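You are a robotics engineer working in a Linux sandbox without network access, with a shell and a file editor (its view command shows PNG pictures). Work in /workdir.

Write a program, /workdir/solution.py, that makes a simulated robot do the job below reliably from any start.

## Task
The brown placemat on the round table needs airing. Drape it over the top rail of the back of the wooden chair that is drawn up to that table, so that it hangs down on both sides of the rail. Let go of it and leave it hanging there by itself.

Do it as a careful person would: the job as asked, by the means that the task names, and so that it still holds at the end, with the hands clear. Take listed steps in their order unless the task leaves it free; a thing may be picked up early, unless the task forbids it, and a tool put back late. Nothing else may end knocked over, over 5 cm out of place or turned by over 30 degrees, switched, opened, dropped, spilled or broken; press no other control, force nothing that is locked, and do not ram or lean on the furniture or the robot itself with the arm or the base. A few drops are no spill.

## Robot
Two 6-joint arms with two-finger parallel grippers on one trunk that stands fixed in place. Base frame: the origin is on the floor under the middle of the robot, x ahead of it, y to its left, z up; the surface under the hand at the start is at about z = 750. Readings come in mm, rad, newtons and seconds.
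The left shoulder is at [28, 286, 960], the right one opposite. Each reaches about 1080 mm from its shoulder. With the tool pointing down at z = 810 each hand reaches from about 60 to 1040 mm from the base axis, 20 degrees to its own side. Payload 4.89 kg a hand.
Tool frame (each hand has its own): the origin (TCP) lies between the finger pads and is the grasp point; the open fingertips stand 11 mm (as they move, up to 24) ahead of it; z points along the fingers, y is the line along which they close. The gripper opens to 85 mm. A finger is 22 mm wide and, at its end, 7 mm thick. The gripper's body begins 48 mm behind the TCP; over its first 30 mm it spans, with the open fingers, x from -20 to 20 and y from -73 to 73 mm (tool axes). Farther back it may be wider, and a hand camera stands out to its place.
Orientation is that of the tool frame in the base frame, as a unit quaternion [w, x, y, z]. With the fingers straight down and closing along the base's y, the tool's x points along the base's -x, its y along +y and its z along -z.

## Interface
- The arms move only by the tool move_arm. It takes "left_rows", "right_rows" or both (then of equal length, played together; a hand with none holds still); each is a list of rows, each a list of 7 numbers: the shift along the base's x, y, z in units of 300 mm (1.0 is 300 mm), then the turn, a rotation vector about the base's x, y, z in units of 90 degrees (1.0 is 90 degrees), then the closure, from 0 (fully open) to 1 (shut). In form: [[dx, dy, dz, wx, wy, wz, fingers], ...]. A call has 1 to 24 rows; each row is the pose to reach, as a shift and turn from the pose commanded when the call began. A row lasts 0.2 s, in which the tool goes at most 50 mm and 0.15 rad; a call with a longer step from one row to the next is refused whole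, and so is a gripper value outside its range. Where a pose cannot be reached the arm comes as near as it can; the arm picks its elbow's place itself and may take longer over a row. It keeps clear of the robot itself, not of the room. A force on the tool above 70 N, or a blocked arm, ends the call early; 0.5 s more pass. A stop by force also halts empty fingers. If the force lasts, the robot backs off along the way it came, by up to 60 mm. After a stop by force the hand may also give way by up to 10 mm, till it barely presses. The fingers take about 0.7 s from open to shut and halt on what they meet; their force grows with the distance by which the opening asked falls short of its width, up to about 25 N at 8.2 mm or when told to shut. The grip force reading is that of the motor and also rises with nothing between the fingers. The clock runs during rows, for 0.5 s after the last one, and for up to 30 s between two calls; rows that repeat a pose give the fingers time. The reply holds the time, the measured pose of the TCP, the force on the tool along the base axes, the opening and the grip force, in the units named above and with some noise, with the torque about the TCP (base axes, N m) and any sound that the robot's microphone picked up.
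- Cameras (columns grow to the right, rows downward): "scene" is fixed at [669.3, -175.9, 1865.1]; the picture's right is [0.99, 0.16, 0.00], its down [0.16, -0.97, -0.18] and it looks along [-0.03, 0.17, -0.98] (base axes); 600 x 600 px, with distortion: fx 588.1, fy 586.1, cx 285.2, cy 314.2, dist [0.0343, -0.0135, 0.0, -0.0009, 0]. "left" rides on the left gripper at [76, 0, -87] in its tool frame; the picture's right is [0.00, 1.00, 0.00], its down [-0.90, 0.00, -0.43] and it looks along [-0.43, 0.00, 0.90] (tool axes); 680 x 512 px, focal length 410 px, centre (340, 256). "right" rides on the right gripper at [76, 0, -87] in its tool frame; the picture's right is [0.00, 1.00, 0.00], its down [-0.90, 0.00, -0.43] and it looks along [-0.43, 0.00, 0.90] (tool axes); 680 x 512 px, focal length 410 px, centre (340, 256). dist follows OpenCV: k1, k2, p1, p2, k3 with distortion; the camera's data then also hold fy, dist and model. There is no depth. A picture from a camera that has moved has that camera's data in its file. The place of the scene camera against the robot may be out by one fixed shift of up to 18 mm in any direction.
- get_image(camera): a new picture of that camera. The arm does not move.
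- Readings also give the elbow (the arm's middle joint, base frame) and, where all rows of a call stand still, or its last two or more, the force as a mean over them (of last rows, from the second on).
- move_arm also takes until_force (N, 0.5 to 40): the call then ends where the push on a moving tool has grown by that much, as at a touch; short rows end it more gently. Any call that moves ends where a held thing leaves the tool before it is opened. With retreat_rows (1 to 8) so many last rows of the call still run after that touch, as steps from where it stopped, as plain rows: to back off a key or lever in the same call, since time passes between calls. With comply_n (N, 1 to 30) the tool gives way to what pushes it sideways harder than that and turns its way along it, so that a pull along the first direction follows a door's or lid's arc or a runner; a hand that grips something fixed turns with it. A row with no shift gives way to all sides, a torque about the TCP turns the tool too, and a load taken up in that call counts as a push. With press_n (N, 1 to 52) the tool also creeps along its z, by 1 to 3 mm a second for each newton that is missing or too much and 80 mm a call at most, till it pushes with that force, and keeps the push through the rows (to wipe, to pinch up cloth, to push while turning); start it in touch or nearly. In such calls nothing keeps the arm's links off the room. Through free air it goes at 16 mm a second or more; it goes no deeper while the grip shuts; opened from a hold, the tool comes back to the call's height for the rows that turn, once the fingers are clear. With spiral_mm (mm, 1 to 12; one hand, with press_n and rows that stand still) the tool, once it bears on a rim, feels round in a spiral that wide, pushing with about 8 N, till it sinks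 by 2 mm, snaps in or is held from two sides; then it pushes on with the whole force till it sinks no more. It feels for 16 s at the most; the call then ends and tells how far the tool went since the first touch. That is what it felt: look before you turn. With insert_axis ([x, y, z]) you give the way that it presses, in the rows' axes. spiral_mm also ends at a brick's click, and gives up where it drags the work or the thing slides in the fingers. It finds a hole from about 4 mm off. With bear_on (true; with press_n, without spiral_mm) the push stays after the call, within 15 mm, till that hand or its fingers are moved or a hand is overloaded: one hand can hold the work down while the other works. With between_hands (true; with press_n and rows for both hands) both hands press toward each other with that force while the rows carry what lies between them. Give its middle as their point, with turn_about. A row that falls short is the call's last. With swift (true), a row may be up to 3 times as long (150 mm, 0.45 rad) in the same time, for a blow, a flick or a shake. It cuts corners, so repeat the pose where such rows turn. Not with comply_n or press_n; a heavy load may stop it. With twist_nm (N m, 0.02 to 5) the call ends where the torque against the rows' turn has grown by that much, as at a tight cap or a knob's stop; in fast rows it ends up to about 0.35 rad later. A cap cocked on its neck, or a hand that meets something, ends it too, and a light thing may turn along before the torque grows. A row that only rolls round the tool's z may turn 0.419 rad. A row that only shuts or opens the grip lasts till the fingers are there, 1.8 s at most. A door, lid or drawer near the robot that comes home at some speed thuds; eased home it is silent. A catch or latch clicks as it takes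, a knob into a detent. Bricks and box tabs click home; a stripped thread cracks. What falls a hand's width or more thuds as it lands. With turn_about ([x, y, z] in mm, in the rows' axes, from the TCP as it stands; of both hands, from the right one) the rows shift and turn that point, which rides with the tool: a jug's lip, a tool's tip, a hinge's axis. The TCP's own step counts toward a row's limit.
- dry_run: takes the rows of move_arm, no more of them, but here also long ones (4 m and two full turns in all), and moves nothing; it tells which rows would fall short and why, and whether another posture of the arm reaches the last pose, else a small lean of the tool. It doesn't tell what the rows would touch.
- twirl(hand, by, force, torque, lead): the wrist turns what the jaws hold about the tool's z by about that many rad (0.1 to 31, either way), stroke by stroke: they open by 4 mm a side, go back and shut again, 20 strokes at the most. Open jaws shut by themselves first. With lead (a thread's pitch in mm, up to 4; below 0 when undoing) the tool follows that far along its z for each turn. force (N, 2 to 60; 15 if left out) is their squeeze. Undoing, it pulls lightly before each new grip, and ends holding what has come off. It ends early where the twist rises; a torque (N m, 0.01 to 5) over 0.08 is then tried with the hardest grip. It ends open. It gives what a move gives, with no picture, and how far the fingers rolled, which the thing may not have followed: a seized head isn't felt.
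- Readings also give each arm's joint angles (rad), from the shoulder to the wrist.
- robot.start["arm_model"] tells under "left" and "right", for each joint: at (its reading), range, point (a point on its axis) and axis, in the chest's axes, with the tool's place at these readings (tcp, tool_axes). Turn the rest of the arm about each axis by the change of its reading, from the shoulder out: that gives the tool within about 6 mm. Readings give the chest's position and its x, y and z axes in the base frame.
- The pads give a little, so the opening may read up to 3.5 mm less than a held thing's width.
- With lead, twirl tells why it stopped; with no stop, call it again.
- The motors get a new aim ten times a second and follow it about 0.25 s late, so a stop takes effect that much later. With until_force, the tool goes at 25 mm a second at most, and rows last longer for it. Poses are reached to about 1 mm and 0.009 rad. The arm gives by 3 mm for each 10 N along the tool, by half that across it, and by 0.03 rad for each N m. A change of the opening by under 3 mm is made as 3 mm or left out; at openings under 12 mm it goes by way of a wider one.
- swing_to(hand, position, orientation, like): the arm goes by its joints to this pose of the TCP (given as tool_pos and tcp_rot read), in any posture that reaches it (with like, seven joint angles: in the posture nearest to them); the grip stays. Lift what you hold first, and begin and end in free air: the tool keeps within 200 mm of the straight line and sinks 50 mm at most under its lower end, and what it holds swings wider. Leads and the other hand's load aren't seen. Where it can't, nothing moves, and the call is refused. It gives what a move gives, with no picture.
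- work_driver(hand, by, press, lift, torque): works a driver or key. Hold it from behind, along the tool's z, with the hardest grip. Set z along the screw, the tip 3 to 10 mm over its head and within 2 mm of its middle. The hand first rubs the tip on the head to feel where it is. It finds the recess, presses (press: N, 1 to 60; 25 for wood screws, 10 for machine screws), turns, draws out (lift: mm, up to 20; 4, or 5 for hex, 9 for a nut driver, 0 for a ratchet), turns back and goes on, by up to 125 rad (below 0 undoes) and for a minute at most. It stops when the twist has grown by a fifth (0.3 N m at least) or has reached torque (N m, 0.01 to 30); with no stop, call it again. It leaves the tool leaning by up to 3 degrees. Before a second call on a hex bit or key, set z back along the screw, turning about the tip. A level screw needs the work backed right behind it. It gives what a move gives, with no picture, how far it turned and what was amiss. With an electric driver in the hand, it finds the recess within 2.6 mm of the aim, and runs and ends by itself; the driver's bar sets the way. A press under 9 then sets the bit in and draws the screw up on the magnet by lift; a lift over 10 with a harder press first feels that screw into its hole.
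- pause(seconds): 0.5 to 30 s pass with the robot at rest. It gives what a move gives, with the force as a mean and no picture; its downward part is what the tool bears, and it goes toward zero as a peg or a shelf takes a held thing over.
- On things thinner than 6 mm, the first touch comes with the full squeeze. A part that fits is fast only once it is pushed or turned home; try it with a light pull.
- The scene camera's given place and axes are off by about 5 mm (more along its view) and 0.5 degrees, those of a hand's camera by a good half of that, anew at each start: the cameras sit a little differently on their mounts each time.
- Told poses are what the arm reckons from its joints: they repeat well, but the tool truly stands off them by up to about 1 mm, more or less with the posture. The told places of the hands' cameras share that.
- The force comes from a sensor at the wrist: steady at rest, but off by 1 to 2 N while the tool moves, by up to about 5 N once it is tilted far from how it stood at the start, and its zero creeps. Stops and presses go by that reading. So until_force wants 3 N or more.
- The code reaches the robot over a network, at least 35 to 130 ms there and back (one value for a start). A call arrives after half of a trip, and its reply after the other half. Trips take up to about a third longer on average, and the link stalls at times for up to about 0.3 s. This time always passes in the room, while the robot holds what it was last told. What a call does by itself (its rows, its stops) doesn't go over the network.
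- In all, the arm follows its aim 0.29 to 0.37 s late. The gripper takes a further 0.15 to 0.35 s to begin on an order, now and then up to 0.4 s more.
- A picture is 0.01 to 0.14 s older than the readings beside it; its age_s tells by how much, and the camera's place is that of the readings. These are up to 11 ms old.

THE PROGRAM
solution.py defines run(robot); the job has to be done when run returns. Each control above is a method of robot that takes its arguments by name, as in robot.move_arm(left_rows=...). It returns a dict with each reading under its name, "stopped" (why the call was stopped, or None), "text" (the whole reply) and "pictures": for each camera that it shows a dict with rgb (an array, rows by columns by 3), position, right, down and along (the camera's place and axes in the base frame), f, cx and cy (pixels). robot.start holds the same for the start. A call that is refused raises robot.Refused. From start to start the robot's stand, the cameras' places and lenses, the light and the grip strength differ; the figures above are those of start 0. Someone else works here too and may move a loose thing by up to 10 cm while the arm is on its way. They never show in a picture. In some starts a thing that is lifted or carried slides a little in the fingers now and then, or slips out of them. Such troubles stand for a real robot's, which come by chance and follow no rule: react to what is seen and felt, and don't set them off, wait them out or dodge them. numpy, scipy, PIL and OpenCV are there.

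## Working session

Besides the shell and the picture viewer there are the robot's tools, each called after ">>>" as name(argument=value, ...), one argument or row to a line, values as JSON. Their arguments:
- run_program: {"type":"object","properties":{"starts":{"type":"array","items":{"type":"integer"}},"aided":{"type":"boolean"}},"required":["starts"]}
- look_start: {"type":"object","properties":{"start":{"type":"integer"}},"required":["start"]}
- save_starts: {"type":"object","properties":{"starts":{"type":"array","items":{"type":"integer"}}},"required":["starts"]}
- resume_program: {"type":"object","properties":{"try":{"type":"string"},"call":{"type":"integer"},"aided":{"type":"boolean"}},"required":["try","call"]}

Start 0 reads:
time_s: 0.0
left_tool_pos: [533.8, 171.2, 1077.3]
left_tcp_rot: [0.0, -0.001, 1.0, 0.0]
left_ft_force: [0.0, 0.0, 0.0]
left_ft_torque: [0.0, 0.0, 0.0]
left_width: 85.2
left_finger_force: 0.0
left_joint angles: [0.23, 0.075, 0.0, 1.662, 1.735, 1.571, 0.232]
left_elbow: [88.9, 406.0, 1383.9]
right_tool_pos: [683.3, -315.4, 1030.4]
right_tcp_rot: [0.001, 0.0, 1.0, 0.0]
right_ft_force: [0.0, 0.0, 0.0]
right_ft_torque: [0.0, 0.0, 0.0]
right_width: 85.2
right_finger_force: 0.1
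right_joint angles: [-0.047, 0.325, 0.0, 1.478, 1.805, 1.571, -0.049]
right_elbow: [196.0, -418.9, 1363.1]
chest position: [-0.1, -0.0, 960.0]
chest axes: [[1.0, 0.0004, 0.0], [-0.0004, 1.0, 0.0], [0.0, 0.0, 1.0]]
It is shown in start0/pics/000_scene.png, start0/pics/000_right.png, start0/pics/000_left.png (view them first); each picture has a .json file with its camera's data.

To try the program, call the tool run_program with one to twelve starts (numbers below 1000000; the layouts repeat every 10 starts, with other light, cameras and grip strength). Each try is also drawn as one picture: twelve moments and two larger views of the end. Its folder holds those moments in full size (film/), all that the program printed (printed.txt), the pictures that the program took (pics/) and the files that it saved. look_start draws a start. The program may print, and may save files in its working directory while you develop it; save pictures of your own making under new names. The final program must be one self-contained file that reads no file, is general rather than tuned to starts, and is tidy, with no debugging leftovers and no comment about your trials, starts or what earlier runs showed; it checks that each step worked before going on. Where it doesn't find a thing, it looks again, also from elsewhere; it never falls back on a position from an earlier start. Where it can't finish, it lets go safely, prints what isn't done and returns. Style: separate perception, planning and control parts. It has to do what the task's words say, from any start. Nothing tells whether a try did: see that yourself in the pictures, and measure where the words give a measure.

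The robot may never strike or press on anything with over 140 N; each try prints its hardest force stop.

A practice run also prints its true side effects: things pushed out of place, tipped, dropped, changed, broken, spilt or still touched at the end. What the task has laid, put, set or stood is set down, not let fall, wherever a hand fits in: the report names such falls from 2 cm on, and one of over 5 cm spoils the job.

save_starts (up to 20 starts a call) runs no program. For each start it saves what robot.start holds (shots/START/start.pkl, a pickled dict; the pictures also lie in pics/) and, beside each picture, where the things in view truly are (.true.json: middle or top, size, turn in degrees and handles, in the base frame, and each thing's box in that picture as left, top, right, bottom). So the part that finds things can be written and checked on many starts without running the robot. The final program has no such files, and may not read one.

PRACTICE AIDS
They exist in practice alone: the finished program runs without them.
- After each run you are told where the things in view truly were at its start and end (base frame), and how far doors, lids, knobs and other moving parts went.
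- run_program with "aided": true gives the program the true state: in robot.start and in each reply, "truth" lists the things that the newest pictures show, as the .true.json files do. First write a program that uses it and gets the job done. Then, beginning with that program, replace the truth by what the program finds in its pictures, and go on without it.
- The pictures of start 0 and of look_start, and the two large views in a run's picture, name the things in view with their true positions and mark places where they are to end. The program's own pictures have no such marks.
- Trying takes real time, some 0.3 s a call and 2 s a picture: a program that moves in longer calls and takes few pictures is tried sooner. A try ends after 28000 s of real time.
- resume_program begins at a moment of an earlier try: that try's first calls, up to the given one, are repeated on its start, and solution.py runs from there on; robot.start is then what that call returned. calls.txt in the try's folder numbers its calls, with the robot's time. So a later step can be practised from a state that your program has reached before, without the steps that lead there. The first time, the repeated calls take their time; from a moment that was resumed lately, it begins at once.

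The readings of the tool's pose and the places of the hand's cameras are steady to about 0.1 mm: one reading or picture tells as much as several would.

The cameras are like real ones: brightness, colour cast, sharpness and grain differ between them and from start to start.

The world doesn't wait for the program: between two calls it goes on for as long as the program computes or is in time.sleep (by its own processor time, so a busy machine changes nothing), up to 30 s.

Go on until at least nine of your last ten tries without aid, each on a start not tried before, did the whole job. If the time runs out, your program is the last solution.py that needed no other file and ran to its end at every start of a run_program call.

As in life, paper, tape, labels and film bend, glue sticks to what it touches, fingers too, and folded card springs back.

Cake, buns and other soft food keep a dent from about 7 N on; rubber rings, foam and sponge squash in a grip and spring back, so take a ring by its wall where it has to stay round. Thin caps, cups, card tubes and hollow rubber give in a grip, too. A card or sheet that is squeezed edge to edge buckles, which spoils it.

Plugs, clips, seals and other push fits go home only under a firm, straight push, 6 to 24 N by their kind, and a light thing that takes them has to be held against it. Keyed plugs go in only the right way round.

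```bash
cd /workdir; ls -laR . | head -50; cat start0/pics/*.json; nproc; free -g; python3 -V
```

```text
.:
total 16
drwxr-xr-x  4 agent agent 4096 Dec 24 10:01 .
drwxr-xr-x 22 root  root  4096 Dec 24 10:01 ..
drwxr-xr-x  2 agent agent 4096 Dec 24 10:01 pics
drwxr-xr-x  3 agent agent 4096 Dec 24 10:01 start0

./pics:
total 8
drwxr-xr-x 2 agent agent 4096 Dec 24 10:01 .
drwxr-xr-x 4 agent agent 4096 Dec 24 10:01 ..

./start0:
total 12
drwxr-xr-x 3 agent agent 4096 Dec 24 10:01 .
drwxr-xr-x 4 agent agent 4096 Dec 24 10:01 ..
drwxr-xr-x 2 agent agent 4096 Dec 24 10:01 pics

./start0/pics:
total 1496
drwxr-xr-x 2 agent agent   4096 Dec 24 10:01 .
drwxr-xr-x 3 agent agent   4096 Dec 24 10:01 ..
-rw-r--r-- 1 agent agent    194 Jan  1  1970 000_left.json
-rw-r--r-- 1 agent agent 491961 Jan  1  1970 000_left.png
-rw-r--r-- 1 agent agent    191 Jan  1  1970 000_right.json
-rw-r--r-- 1 agent agent 483045 Jan  1  1970 000_right.png
-rw-r--r-- 1 agent agent    272 Jan  1  1970 000_scene.json
-rw-r--r-- 1 agent agent 529447 Jan  1  1970 000_scene.png
{"position": [457.4, 170.9, 1163.0], "right": [-0.0022, 1.0, -0.0009], "down": [0.9031, 0.0023, 0.4294], "along": [0.4294, 0.0002, -0.9031], "f": 410.5, "cx": 340.0, "cy": 256.0, "age_s": 0.024}{"position": [607.3, -315.7, 1118.0], "right": [-0.0022, 1.0, -0.001], "down": [0.9025, 0.0025, 0.4306], "along": [0.4306, 0.0, -0.9025], "f": 410.5, "cx": 340.0, "cy": 256.0, "age_s": 0.029}{"position": [669.3, -175.9, 1865.1], "right": [0.9867, 0.1624, 0.0], "down": [0.1599, -0.9714, -0.1754], "along": [-0.0285, 0.1731, -0.9845], "f": 588.1, "cx": 285.2, "cy": 314.2, "fy": 586.1, "dist": [0.0343, -0.0135, 0.0, -0.0009, 0], "model": "radial", "age_s": 0.026}2
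               total        used        free      shared  buff/cache   available
Mem:               3           0           3           0           0           3
Swap:              0           0           0
Python 3.13.15
```

View /workdir/start0/pics/000_scene.png

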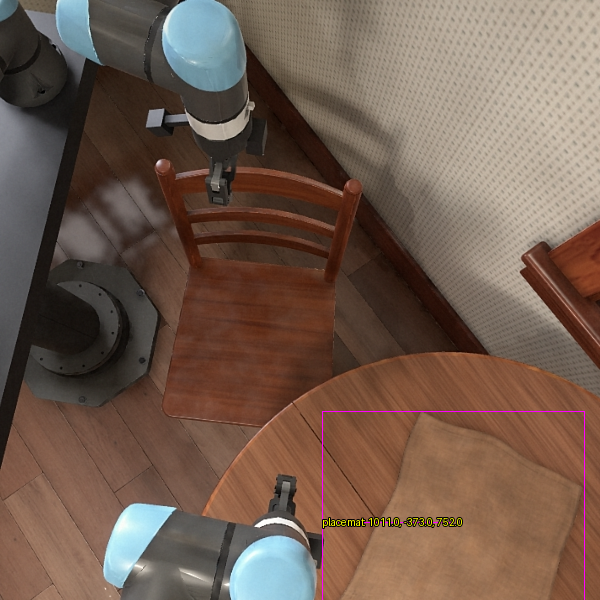

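View /workdir/start0/pics/000_right.png

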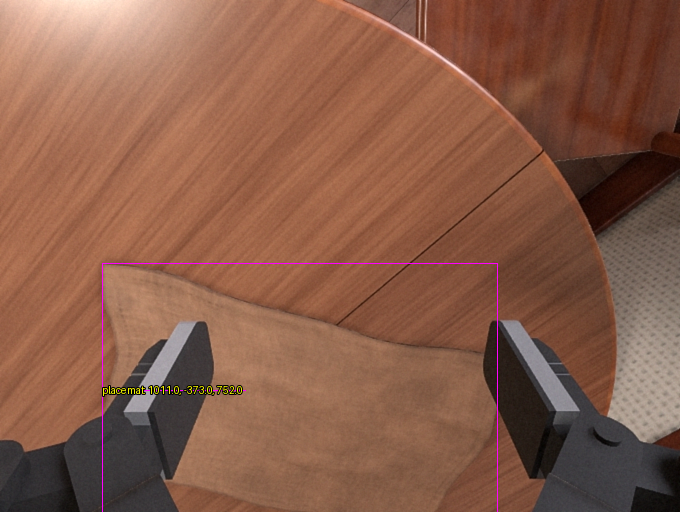

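View /workdir/start0/pics/000_left.png

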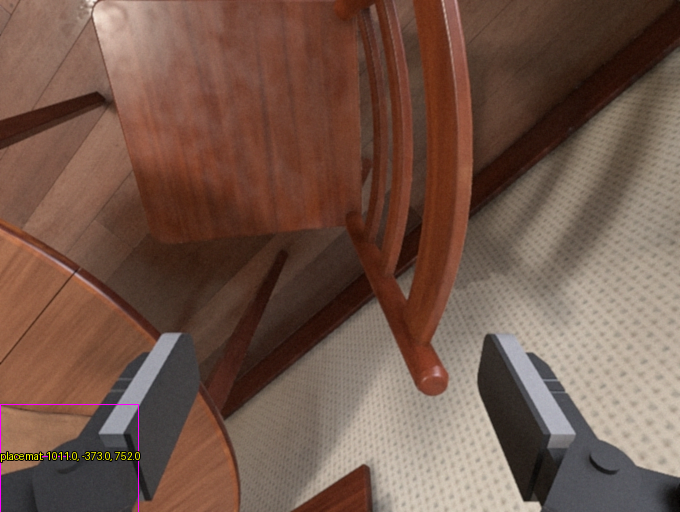

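>>> save_starts(
  starts=[0,1,2,3,4,5,6,7,8,9,10,11,12,13,14,15,16,17,18,19],
)

```text
shots/0: start.pkl, pics/000_scene.true.json, pics/000_right.true.json, pics/000_left.true.json
shots/1: start.pkl, pics/000_scene.true.json, pics/000_right.true.json, pics/000_left.true.json
shots/2: start.pkl, pics/000_scene.true.json, pics/000_right.true.json, pics/000_left.true.json
shots/3: start.pkl, pics/000_scene.true.json, pics/000_right.true.json, pics/000_left.true.json
shots/4: start.pkl, pics/000_scene.true.json, pics/000_right.true.json, pics/000_left.true.json
shots/5: start.pkl, pics/000_scene.true.json, pics/000_right.true.json, pics/000_left.true.json
shots/6: start.pkl, pics/000_scene.true.json, pics/000_right.true.json, pics/000_left.true.json
shots/7: start.pkl, pics/000_scene.true.json, pics/000_right.true.json, pics/000_left.true.json
shots/8: start.pkl, pics/000_scene.true.json, pics/000_right.true.json, pics/000_left.true.json
shots/9: start.pkl, pics/000_scene.true.json, pics/000_right.true.json, pics/000_left.true.json
shots/10: start.pkl, pics/000_scene.true.json, pics/000_right.true.json, pics/000_left.true.json
shots/11: start.pkl, pics/000_scene.true.json, pics/000_right.true.json, pics/000_left.true.json
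shots/12: start.pkl, pics/000_scene.true.json, pics/000_right.true.json, pics/000_left.true.json
shots/13: start.pkl, pics/000_scene.true.json, pics/000_right.true.json, pics/000_left.true.json
shots/14: start.pkl, pics/000_scene.true.json, pics/000_right.true.json, pics/000_left.true.json
shots/15: start.pkl, pics/000_scene.true.json, pics/000_right.true.json, pics/000_left.true.json
shots/16: start.pkl, pics/000_scene.true.json, pics/000_right.true.json, pics/000_left.true.json
shots/17: start.pkl, pics/000_scene.true.json, pics/000_right.true.json, pics/000_left.true.json
shots/18: start.pkl, pics/000_scene.true.json, pics/000_right.true.json, pics/000_left.true.json
shots/19: start.pkl, pics/000_scene.true.json, pics/000_right.true.json, pics/000_left.true.json
```

```bash
cd /workdir; ls shots/0 shots/0/pics; for i in 0 1 2 3 4 5 6 7 8 9 10 11; do echo == $i; cat shots/$i/pics/000_scene.true.json; echo; done; python3 -c "
import pickle
s=pickle.load(open('shots/0/start.pkl','rb'))
for k,v in s.items():
    if k=='pictures':
        for c,p in v.items(): print(c,{a:(b if a!='rgb' else b.shape) for a,b in p.items()})
    else: print(k,repr(v))
"; pip list 2>/dev/null
```

```text
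shots/0:
pics
start.pkl

shots/0/pics:
000_left.json
000_left.png
000_left.true.json
000_right.json
000_right.png
000_right.true.json
000_scene.json
000_scene.png
000_scene.true.json
== 0
{"time_s": 0.0, "things": [{"name": "placemat", "centre": [1011.0, -373.0, 752.0], "corners": [[1222.0, -201.0, 756.0], [919.0, -114.0, 752.0], [788.0, -558.0, 753.0], [1091.0, -645.0, 755.0]], "top_z": 756.0, "own_corners": [[788.0, -558.0, 753.0], [1091.0, -645.0, 755.0], [1222.0, -201.0, 756.0], [919.0, -114.0, 752.0]], "lies_open": 1.0, "box": [322, 411, 584, 633]}]}
== 1
{"time_s": 0.0, "things": [{"name": "placemat", "centre": [1011.0, -445.0, 752.0], "corners": [[1221.0, -272.0, 756.0], [919.0, -185.0, 752.0], [787.0, -629.0, 753.0], [1091.0, -716.0, 755.0]], "top_z": 756.0, "own_corners": [[787.0, -629.0, 753.0], [1091.0, -716.0, 755.0], [1221.0, -272.0, 756.0], [919.0, -185.0, 752.0]], "lies_open": 1.0, "box": [-35, 293, 199, 603]}]}
== 2
{"time_s": 0.0, "things": [{"name": "placemat", "centre": [975.0, -409.0, 752.0], "corners": [[1186.0, -237.0, 756.0], [883.0, -150.0, 752.0], [752.0, -594.0, 753.0], [1055.0, -680.0, 755.0]], "top_z": 756.0, "own_corners": [[752.0, -594.0, 753.0], [1055.0, -680.0, 755.0], [1186.0, -237.0, 756.0], [883.0, -150.0, 752.0]], "lies_open": 1.0, "box": [407, 144, 601, 375]}]}
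== 3
{"time_s": 0.0, "things": [{"name": "placemat", "centre": [1011.0, -373.0, 752.0], "corners": [[1222.0, -201.0, 756.0], [919.0, -114.0, 752.0], [788.0, -558.0, 753.0], [1091.0, -645.0, 755.0]], "top_z": 756.0, "own_corners": [[788.0, -558.0, 753.0], [1091.0, -645.0, 755.0], [1222.0, -201.0, 756.0], [919.0, -114.0, 752.0]], "lies_open": 1.0, "box": [103, 454, 368, 631]}]}
== 4
{"time_s": 0.0, "things": [{"name": "placemat", "centre": [1011.0, -445.0, 752.0], "corners": [[1221.0, -272.0, 756.0], [919.0, -185.0, 752.0], [787.0, -629.0, 753.0], [1091.0, -716.0, 755.0]], "top_z": 756.0, "own_corners": [[787.0, -629.0, 753.0], [1091.0, -716.0, 755.0], [1221.0, -272.0, 756.0], [919.0, -185.0, 752.0]], "lies_open": 1.0, "box": [393, 68, 604, 292]}]}
== 5
{"time_s": 0.0, "things": [{"name": "placemat", "centre": [975.0, -409.0, 752.0], "corners": [[1186.0, -237.0, 756.0], [883.0, -150.0, 752.0], [752.0, -594.0, 753.0], [1055.0, -680.0, 755.0]], "top_z": 756.0, "own_corners": [[752.0, -594.0, 753.0], [1055.0, -680.0, 755.0], [1186.0, -237.0, 756.0], [883.0, -150.0, 752.0]], "lies_open": 1.0, "box": [-35, 341, 203, 633]}]}
== 6
{"time_s": 0.0, "things": [{"name": "placemat", "centre": [1011.0, -374.0, 752.0], "corners": [[1221.0, -202.0, 756.0], [919.0, -114.0, 752.0], [787.0, -558.0, 753.0], [1091.0, -645.0, 755.0]], "top_z": 756.0, "own_corners": [[787.0, -558.0, 753.0], [1091.0, -645.0, 755.0], [1221.0, -202.0, 756.0], [919.0, -114.0, 752.0]], "lies_open": 1.0, "box": [-35, 411, 226, 633]}]}
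== 7
{"time_s": 0.0, "things": [{"name": "placemat", "centre": [1011.0, -445.0, 752.0], "corners": [[1221.0, -272.0, 756.0], [919.0, -185.0, 752.0], [787.0, -629.0, 753.0], [1091.0, -716.0, 755.0]], "top_z": 756.0, "own_corners": [[787.0, -629.0, 753.0], [1091.0, -716.0, 755.0], [1221.0, -272.0, 756.0], [919.0, -185.0, 752.0]], "lies_open": 1.0, "box": [346, 49, 603, 212]}]}
== 8
{"time_s": 0.0, "things": [{"name": "placemat", "centre": [976.0, -409.0, 752.0], "corners": [[1186.0, -237.0, 756.0], [883.0, -149.0, 752.0], [752.0, -593.0, 753.0], [1056.0, -680.0, 755.0]], "top_z": 756.0, "own_corners": [[752.0, -593.0, 753.0], [1056.0, -680.0, 755.0], [1186.0, -237.0, 756.0], [883.0, -149.0, 752.0]], "lies_open": 1.0, "box": [399, 132, 601, 361]}]}
== 9
{"time_s": 0.0, "things": [{"name": "placemat", "centre": [1011.0, -374.0, 752.0], "corners": [[1221.0, -202.0, 756.0], [919.0, -114.0, 752.0], [787.0, -558.0, 753.0], [1091.0, -645.0, 755.0]], "top_z": 756.0, "own_corners": [[787.0, -558.0, 753.0], [1091.0, -645.0, 755.0], [1221.0, -202.0, 756.0], [919.0, -114.0, 752.0]], "lies_open": 1.0, "box": [-34, 359, 205, 632]}]}
== 10
{"time_s": 0.0, "things": [{"name": "placemat", "centre": [1011.0, -374.0, 752.0], "corners": [[1221.0, -202.0, 756.0], [919.0, -114.0, 752.0], [787.0, -558.0, 753.0], [1091.0, -645.0, 755.0]], "top_z": 756.0, "own_corners": [[787.0, -558.0, 753.0], [1091.0, -645.0, 755.0], [1221.0, -202.0, 756.0], [919.0, -114.0, 752.0]], "lies_open": 1.0, "box": [5, 459, 269, 631]}]}
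== 11
{"time_s": 0.0, "things": [{"name": "placemat", "centre": [1011.0, -445.0, 752.0], "corners": [[1221.0, -272.0, 756.0], [919.0, -185.0, 752.0], [787.0, -629.0, 753.0], [1091.0, -716.0, 755.0]], "top_z": 756.0, "own_corners": [[787.0, -629.0, 753.0], [1091.0, -716.0, 755.0], [1221.0, -272.0, 756.0], [919.0, -185.0, 752.0]], "lies_open": 1.0, "box": [62, 454, 315, 631]}]}
stopped None
text 'time_s: 0.0\nleft_tool_pos: [533.8, 171.2, 1077.3]\nleft_tcp_rot: [0.0, -0.001, 1.0, 0.0]\nleft_ft_force: [0.0, 0.0, 0.0]\nleft_ft_torque: [0.0, 0.0, 0.0]\nleft_width: 85.2\nleft_finger_force: 0.0\nleft_joint angles: [0.23, 0.075, 0.0, 1.662, 1.735, 1.571, 0.232]\nleft_elbow: [88.9, 406.0, 1383.9]\nright_tool_pos: [683.3, -315.4, 1030.4]\nright_tcp_rot: [0.001, 0.0, 1.0, 0.0]\nright_ft_force: [0.0, 0.0, 0.0]\nright_ft_torque: [0.0, 0.0, 0.0]\nright_width: 85.2\nright_finger_force: 0.1\nright_joint angles: [-0.047, 0.325, 0.0, 1.478, 1.805, 1.571, -0.049]\nright_elbow: [196.0, -418.9, 1363.1]\nchest position: [-0.1, -0.0, 960.0]\nchest axes: [[1.0, 0.0004, 0.0], [-0.0004, 1.0, 0.0], [0.0, 0.0, 1.0]]'
time_s 0.0
left_tool_pos [533.8, 171.2, 1077.3]
left_tcp_rot [0.0, -0.001, 1.0, 0.0]
left_ft_force [0.0, 0.0, 0.0]
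left_ft_torque [0.0, 0.0, 0.0]
left_width 85.2
left_finger_force 0.0
left_joint angles [0.23, 0.075, 0.0, 1.662, 1.735, 1.571, 0.232]
left_elbow [88.9, 406.0, 1383.9]
right_tool_pos [683.3, -315.4, 1030.4]
right_tcp_rot [0.001, 0.0, 1.0, 0.0]
right_ft_force [0.0, 0.0, 0.0]
right_ft_torque [0.0, 0.0, 0.0]
right_width 85.2
right_finger_force 0.1
right_joint angles [-0.047, 0.325, 0.0, 1.478, 1.805, 1.571, -0.049]
right_elbow [196.0, -418.9, 1363.1]
chest position [-0.1, -0.0, 960.0]
chest axes [[1.0, 0.0004, 0.0], [-0.0004, 1.0, 0.0], [0.0, 0.0, 1.0]]
scene {'position': array([ 669.3, -175.9, 1865.1]), 'right': array([0.9867, 0.1624, 0.    ]), 'down': array([ 0.1599, -0.9714, -0.1754]), 'along': array([-0.0285,  0.1731, -0.9845]), 'f': 588.1, 'cx': 285.2, 'cy': 314.2, 'fy': 586.1, 'dist': array([ 0.0343, -0.0135,  0.    , -0.0009,  0.    ]), 'model': 'radial', 'age_s': 0.026, 'rgb': (600, 600, 3)}
right {'position': array([ 607.3, -315.7, 1118. ]), 'right': array([-0.0022,  1.    , -0.001 ]), 'down': array([0.9025, 0.0025, 0.4306]), 'along': array([ 0.4306,  0.    , -0.9025]), 'f': 410.5, 'cx': 340.0, 'cy': 256.0, 'age_s': 0.029, 'rgb': (512, 680, 3)}
left {'position': array([ 457.4,  170.9, 1163. ]), 'right': array([-2.2e-03,  1.0e+00, -9.0e-04]), 'down': array([0.9031, 0.0023, 0.4294]), 'along': array([ 4.294e-01,  2.000e-04, -9.031e-01]), 'f': 410.5, 'cx': 340.0, 'cy': 256.0, 'age_s': 0.024, 'rgb': (512, 680, 3)}
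arm_model {'left': {'at': [0.23091, 0.07453, 0.0, 1.66138, 1.73538, 1.57097, 0.23143], 'range': [[-2.96706, 2.96706], [-1.65806, 1.95477], [0.0, 0.0], [0.03491, 2.86234], [-1.15192, 4.76475], [-2.96706, 2.96706], [-3.05433, 3.05433]], 'point': [[60.0, 420.0, 0.0], [28.4, 285.7, 0.0], [28.4, 285.7, 0.0], [89.2, 405.9, 423.8], [465.6, 317.4, 359.4], [436.6, 193.8, 359.4], [533.9, 170.9, 259.3]], 'axis': [[0.0, 0.0, -1.0], [0.2289, 0.9734, 0.0], [0.0, 0.0, 0.0], [0.2289, 0.9734, 0.0], [-0.2289, -0.9734, 0.0], [0.9734, -0.2289, -0.0006], [0.0006, -0.0002, 1.0]], 'slides': [False, False, False, False, False, False, False], 'tcp': [533.8, 171.0, 117.3], 'tool_axes': [[-1.0, -0.0005, 0.0006], [-0.0005, 1.0, 0.0002], [-0.0006, 0.0002, -1.0]]}, 'right': {'at': [-0.048, 0.32515, 0.0, 1.47829, 1.80432, 1.5708, -0.04835], 'range': [[-2.96706, 2.96706], [-1.65806, 1.95477], [0.0, 0.0], [0.03491, 2.86234], [-1.15192, 4.76475], [-2.96706, 2.96706], [-3.05433, 3.05433]], 'point': [[60.0, -420.0, 0.0], [66.6, -282.2, 0.0], [66.6, -282.2, 0.0], [196.0, -419.5, 402.7], [577.0, -437.8, 312.3], [583.1, -310.9, 312.3], [683.0, -315.7, 212.4]], 'axis': [[0.0, 0.0, 1.0], [0.0479, 0.9989, 0.0], [0.0, 0.0, 0.0], [0.0479, 0.9989, 0.0], [-0.0479, -0.9989, 0.0], [-0.9989, 0.0479, -0.0009], [0.0009, 0.0, -1.0]], 'slides': [False, False, False, False, False, False, False], 'tcp': [683.2, -315.7, 70.4], 'tool_axes': [[-1.0, -0.0004, -0.0009], [-0.0004, 1.0, 0.0], [0.0009, 0.0, -1.0]]}}
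```

```bash
cd /workdir; mkdir -p viz; cat > mont.py <<'E'
import pickle, numpy as np, cv2, sys
def load(i): return pickle.load(open(f'shots/{i}/start.pkl','rb'))
def mont(ids,name):
    rows=[]
    for i in ids:
        s=load(i); P=s['pictures']
        ims=[cv2.resize(P['scene']['rgb'],(450,450))]+[cv2.resize(P[c]['rgb'],(598,450)) for c in ('left','right')]
        r=np.hstack(ims).copy(); cv2.putText(r,str(i),(5,30),0,1,(255,255,0),2); rows.append(r)
    cv2.imwrite(name,np.vstack(rows)[...,::-1])
if __name__=='__main__':
    mont([1,2,3],'viz/m1.png');mont([4,5,6],'viz/m2.png');mont([7,8,9],'viz/m3.png');mont([10,11,12],'viz/m4.png')
E
python3 mont.py
```

```text
(no output)
```

View /workdir/viz/m1.png

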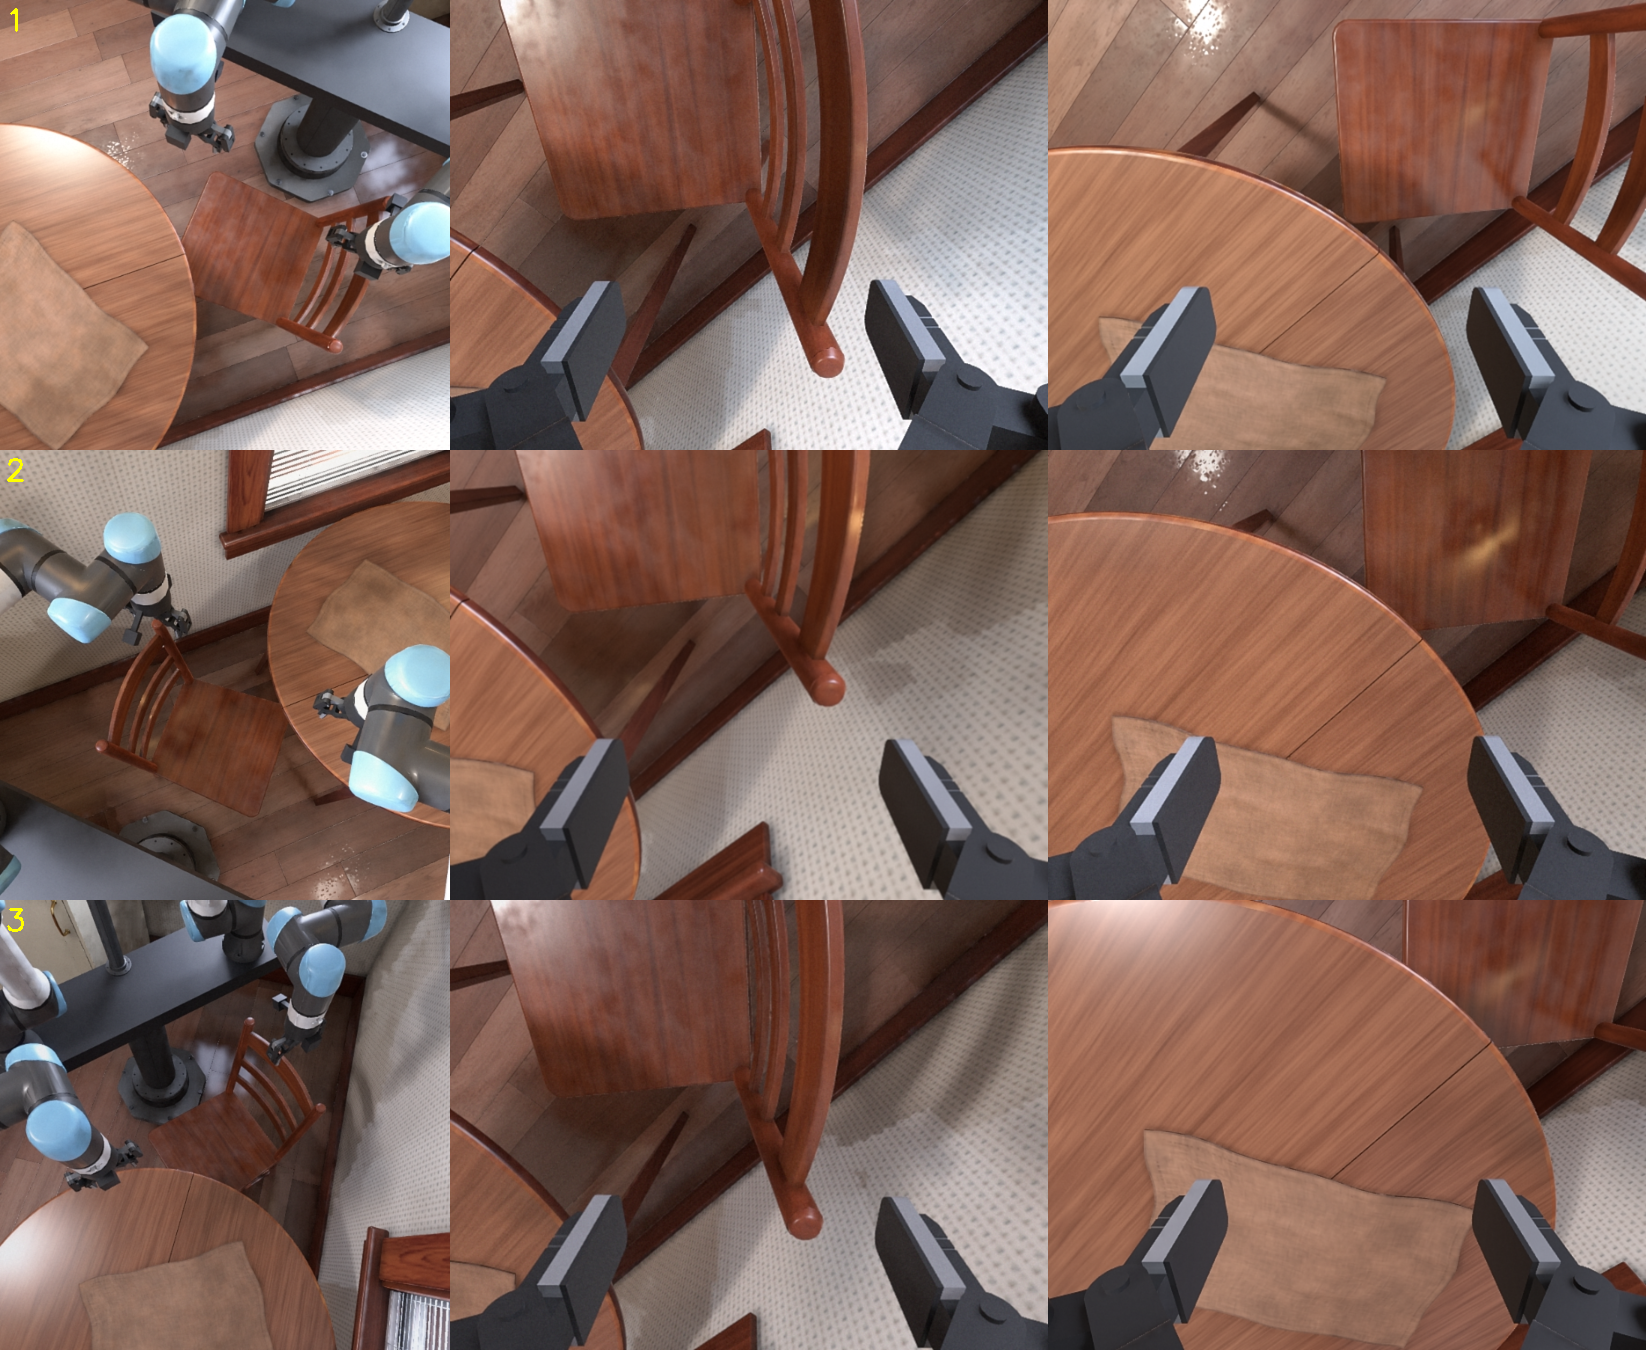

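View /workdir/viz/m2.png

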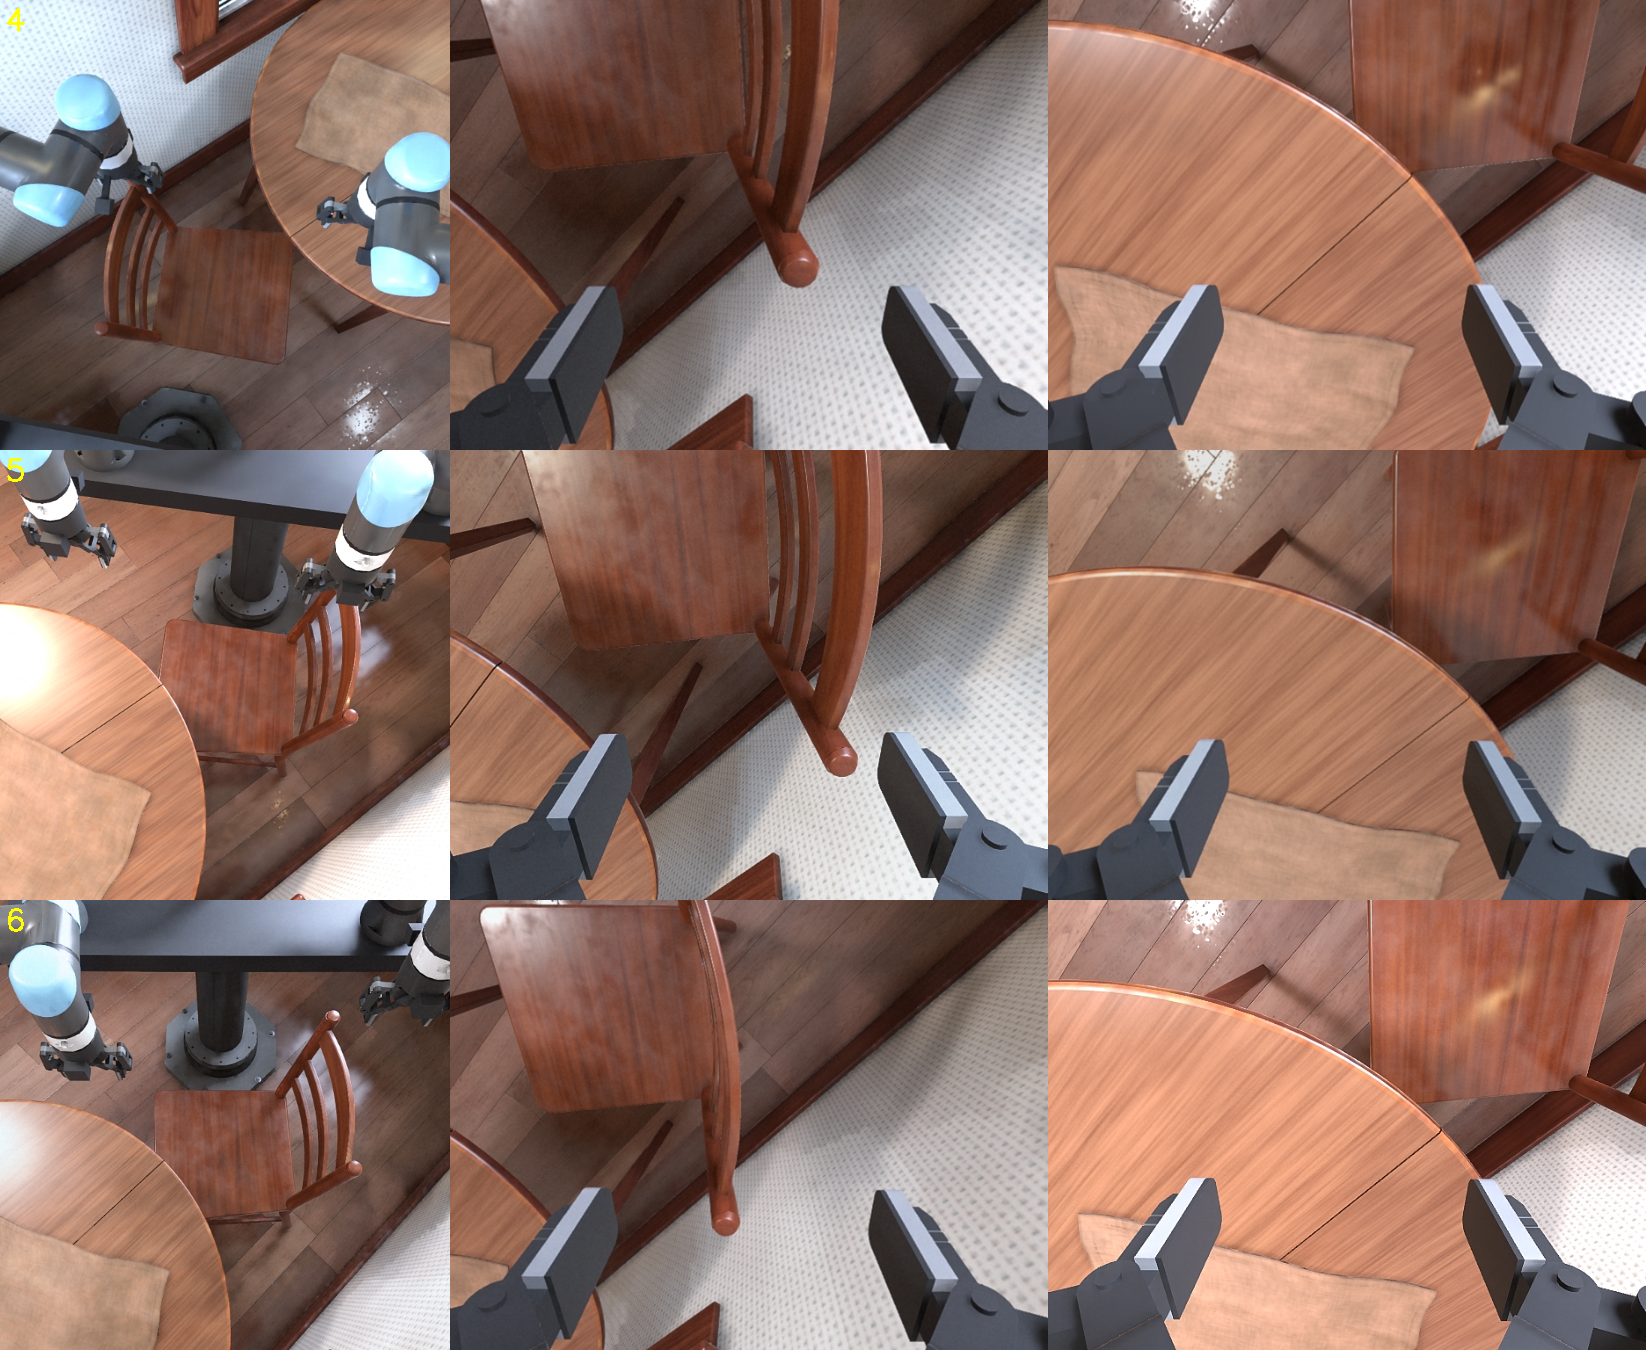

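View /workdir/viz/m3.png

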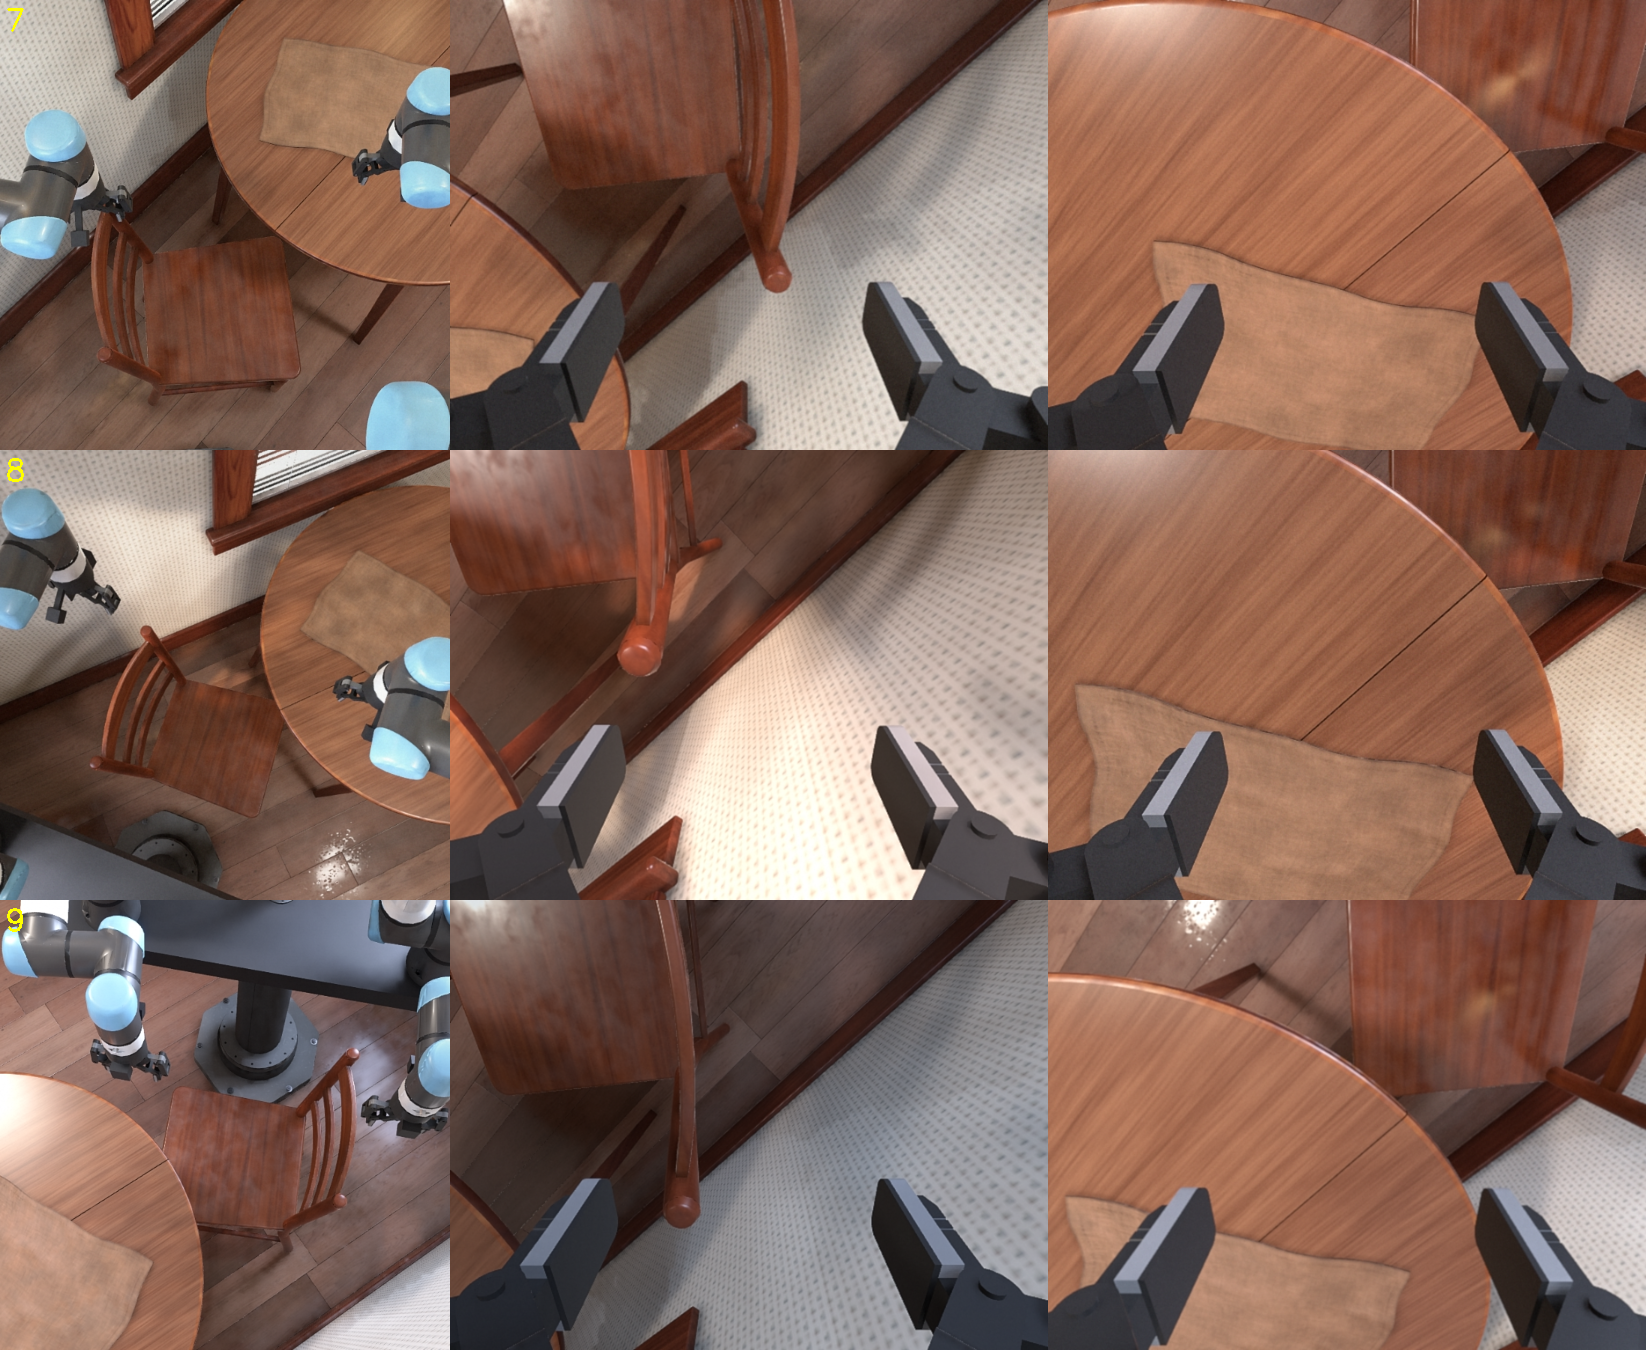

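```bash
cd /workdir; python3 -c "
import pickle,json,numpy as np
np.set_printoptions(precision=2,suppress=True)
for i in range(20):
    s=pickle.load(open(f'shots/{i}/start.pkl','rb'))
    t=json.load(open(f'shots/{i}/pics/000_scene.true.json'))
    t2=json.load(open(f'shots/{i}/pics/000_left.true.json'))
    print(i,[(x['name'],x['centre']) for x in t['things']],[x['name'] for x in t2['things']],s['left_tool_pos'],s['right_tool_pos'],s['left_tcp_rot'],s['pictures']['scene']['position'],s['pictures']['scene']['f'],s['pictures']['left']['f'],s['pictures']['left']['rgb'].shape,s['pictures']['scene']['rgb'].shape,s['chest position'], 'dist' in s['pictures']['left'])
"; python3 -c "
import cv2,scipy,numpy,PIL;print(cv2.__version__,scipy.__version__,numpy.__version__)
import matplotlib"
```

```text
0 [('placemat', [1011.0, -373.0, 752.0])] ['placemat'] [533.8, 171.2, 1077.3] [683.3, -315.4, 1030.4] [0.0, -0.001, 1.0, 0.0] [ 669.3 -175.9 1865.1] 588.1 410.5 (512, 680, 3) (600, 600, 3) [-0.1, -0.0, 960.0] False
1 [('placemat', [1011.0, -445.0, 752.0])] ['placemat'] [549.5, 114.0, 1021.5] [501.0, -250.8, 1100.8] [0.0, 0.0, 1.0, 0.0] [ 733.7  -86.1 1873.3] 607.5 410.5 (512, 680, 3) (600, 600, 3) [0.1, -0.1, 960.0] False
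2 [('placemat', [975.0, -409.0, 752.0])] ['placemat'] [617.4, 154.8, 1063.2] [563.8, -267.1, 1094.6] [0.0, 0.0, 1.0, 0.0] [ 335.1 -103.3 1831.4] 528.5 410.5 (512, 680, 3) (600, 600, 3) [0.1, 0.1, 959.9] False
3 [('placemat', [1011.0, -373.0, 752.0])] ['placemat'] [595.3, 209.8, 1029.1] [660.3, -299.5, 1073.7] [0.001, -0.001, 1.0, 0.0] [ 916.5 -201.4 1823.8] 484.8 410.5 (512, 680, 3) (600, 600, 3) [0.1, -0.1, 960.1] False
4 [('placemat', [1011.0, -445.0, 752.0])] ['placemat'] [649.3, 149.3, 1023.1] [636.1, -277.3, 1032.1] [0.0, 0.0, 1.0, 0.0] [ 371.6  -62.1 1829.4] 601.0 410.5 (512, 680, 3) (600, 600, 3) [0.1, -0.0, 959.9] False
5 [('placemat', [975.0, -409.0, 752.0])] ['placemat'] [544.0, 136.8, 1056.7] [516.3, -317.3, 1034.5] [0.0, 0.0, 1.0, 0.0] [ 957.3  -20.9 1801.4] 645.0 410.5 (512, 680, 3) (600, 600, 3) [-0.1, -0.1, 960.2] False
6 [('placemat', [1011.0, -374.0, 752.0])] ['placemat'] [527.4, 280.9, 1105.5] [581.9, -238.9, 1005.8] [0.0, -0.001, 1.0, 0.0] [ 957.3  -13.1 1820.2] 644.4 410.5 (512, 680, 3) (600, 600, 3) [0.1, 0.0, 960.2] False
7 [('placemat', [1011.0, -445.0, 752.0])] ['placemat'] [586.5, 153.7, 1098.7] [653.4, -388.3, 1063.6] [0.0, 0.001, 1.0, 0.001] [ 154.2  -39.  2128.7] 834.2 410.5 (512, 680, 3) (600, 600, 3) [-0.0, -0.2, 960.0] False
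8 [('placemat', [976.0, -409.0, 752.0])] ['placemat'] [656.9, 305.8, 1036.6] [655.2, -302.6, 1008.0] [0.0, 0.0, 1.0, 0.0] [ 386.   -65.7 1833.5] 531.9 410.5 (512, 680, 3) (600, 600, 3) [0.1, -0.1, 960.1] False
9 [('placemat', [1011.0, -374.0, 752.0])] ['placemat'] [593.2, 313.5, 1037.7] [586.5, -202.9, 1042.1] [0.0, 0.001, 1.0, 0.0] [1027.7   51.6 2168.7] 821.0 410.5 (512, 680, 3) (600, 600, 3) [-0.0, 0.0, 959.9] False
10 [('placemat', [1011.0, -374.0, 752.0])] ['placemat'] [688.3, 253.2, 1007.1] [576.1, -273.0, 1097.9] [-0.001, 0.001, 1.0, 0.0] [ 806.5  -52.6 1861.6] 543.7 410.5 (512, 680, 3) (600, 600, 3) [0.0, -0.0, 960.0] False
11 [('placemat', [1011.0, -445.0, 752.0])] ['placemat'] [651.0, 205.1, 1029.1] [531.1, -281.2, 1040.2] [0.0, 0.0, 1.0, 0.0] [ 919.  -186.  1839.1] 490.5 410.5 (512, 680, 3) (600, 600, 3) [-0.1, 0.0, 959.9] False
12 [('placemat', [976.0, -409.0, 752.0])] ['placemat'] [649.8, 285.3, 1013.9] [516.5, -324.8, 1032.6] [0.0, 0.0, 1.0, 0.0] [ 654.7  106.2 1858.3] 501.7 410.5 (512, 680, 3) (600, 600, 3) [-0.0, -0.0, 960.1] False
13 [('placemat', [1011.0, -374.0, 752.0])] ['placemat'] [556.2, 245.6, 1012.8] [665.1, -279.8, 1083.0] [0.0, 0.0, 1.0, 0.0] [ 958.8  -79.5 1821.7] 569.6 410.5 (512, 680, 3) (600, 600, 3) [0.0, 0.1, 960.2] False
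14 [('placemat', [1011.0, -444.0, 752.0])] ['placemat'] [648.5, 187.1, 1071.1] [617.4, -405.8, 1058.4] [0.0, 0.0, 1.0, 0.0] [ 935.2 -212.8 1829.6] 521.0 410.5 (512, 680, 3) (600, 600, 3) [0.1, -0.0, 960.1] False
15 [('placemat', [976.0, -409.0, 752.0])] ['placemat'] [512.1, 228.4, 1042.4] [622.8, -370.3, 1028.6] [-0.001, -0.001, 1.0, 0.0] [ 581.5 -221.6 1868.7] 634.9 410.5 (512, 680, 3) (600, 600, 3) [0.0, -0.0, 960.1] False
16 [('placemat', [1011.0, -374.0, 752.0])] ['placemat'] [667.0, 299.8, 1017.5] [535.2, -266.9, 1042.9] [0.0, 0.0, 1.0, 0.0] [ 786.7  -99.6 1862.7] 488.0 410.5 (512, 680, 3) (600, 600, 3) [0.0, -0.1, 960.1] False
17 [('placemat', [1011.0, -444.0, 752.0])] ['placemat'] [682.3, 275.2, 1045.1] [504.9, -341.3, 1001.6] [0.001, 0.0, 1.0, 0.0] [ 854.2  -98.6 1858.7] 600.0 410.5 (512, 680, 3) (600, 600, 3) [-0.0, 0.0, 959.8] False
18 [('placemat', [976.0, -409.0, 752.0])] ['placemat'] [532.5, 176.7, 1075.9] [596.6, -317.0, 1092.9] [0.0, 0.0, 1.0, 0.001] [ 907.3  -94.3 2192.7] 834.2 410.5 (512, 680, 3) (600, 600, 3) [0.1, 0.1, 960.2] False
19 [('placemat', [1011.0, -374.0, 752.0])] ['placemat'] [584.6, 200.4, 1039.6] [525.8, -193.5, 1102.7] [0.0, 0.0, 1.0, 0.0] [1013.5   10.2 1796. ] 648.2 410.5 (512, 680, 3) (600, 600, 3) [-0.1, -0.1, 960.0] False
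4.12.0 1.16.1 2.3.5Traceback (most recent call last):
  File "<string>", line 3, in <module>
    import matplotlib
ModuleNotFoundError: No module named 'matplotlib'
```

>>> look_start(
  start=8,
)

```text
time_s: 0.0
left_tool_pos: [656.9, 305.8, 1036.6]
left_tcp_rot: [0.0, 0.0, 1.0, 0.0]
left_ft_force: [0.0, 0.0, 0.0]
left_ft_torque: [0.0, 0.0, 0.0]
left_width: 85.2
left_finger_force: 0.1
left_joint angles: [-0.033, 0.265, 0.0, 1.539, 1.806, 1.571, -0.033]
left_elbow: [172.1, 417.0, 1369.9]
right_tool_pos: [655.2, -302.6, 1008.0]
right_tcp_rot: [0.0, 0.0, 1.0, 0.0]
right_ft_force: [0.0, 0.0, 0.0]
right_ft_torque: [0.0, 0.0, 0.0]
right_width: 85.2
right_finger_force: 0.1
right_joint angles: [-0.028, 0.281, 0.0, 1.597, 1.878, 1.571, -0.03]
right_elbow: [177.9, -415.9, 1367.9]
chest position: [0.1, -0.1, 960.1]
chest axes: [[1.0, 0.0004, 0.0], [-0.0004, 1.0, 0.0], [0.0, 0.0, 1.0]]
pictures: runs/002_start8/pics/000_scene.png, runs/002_start8/pics/000_right.png, runs/002_start8/pics/000_left.png
```

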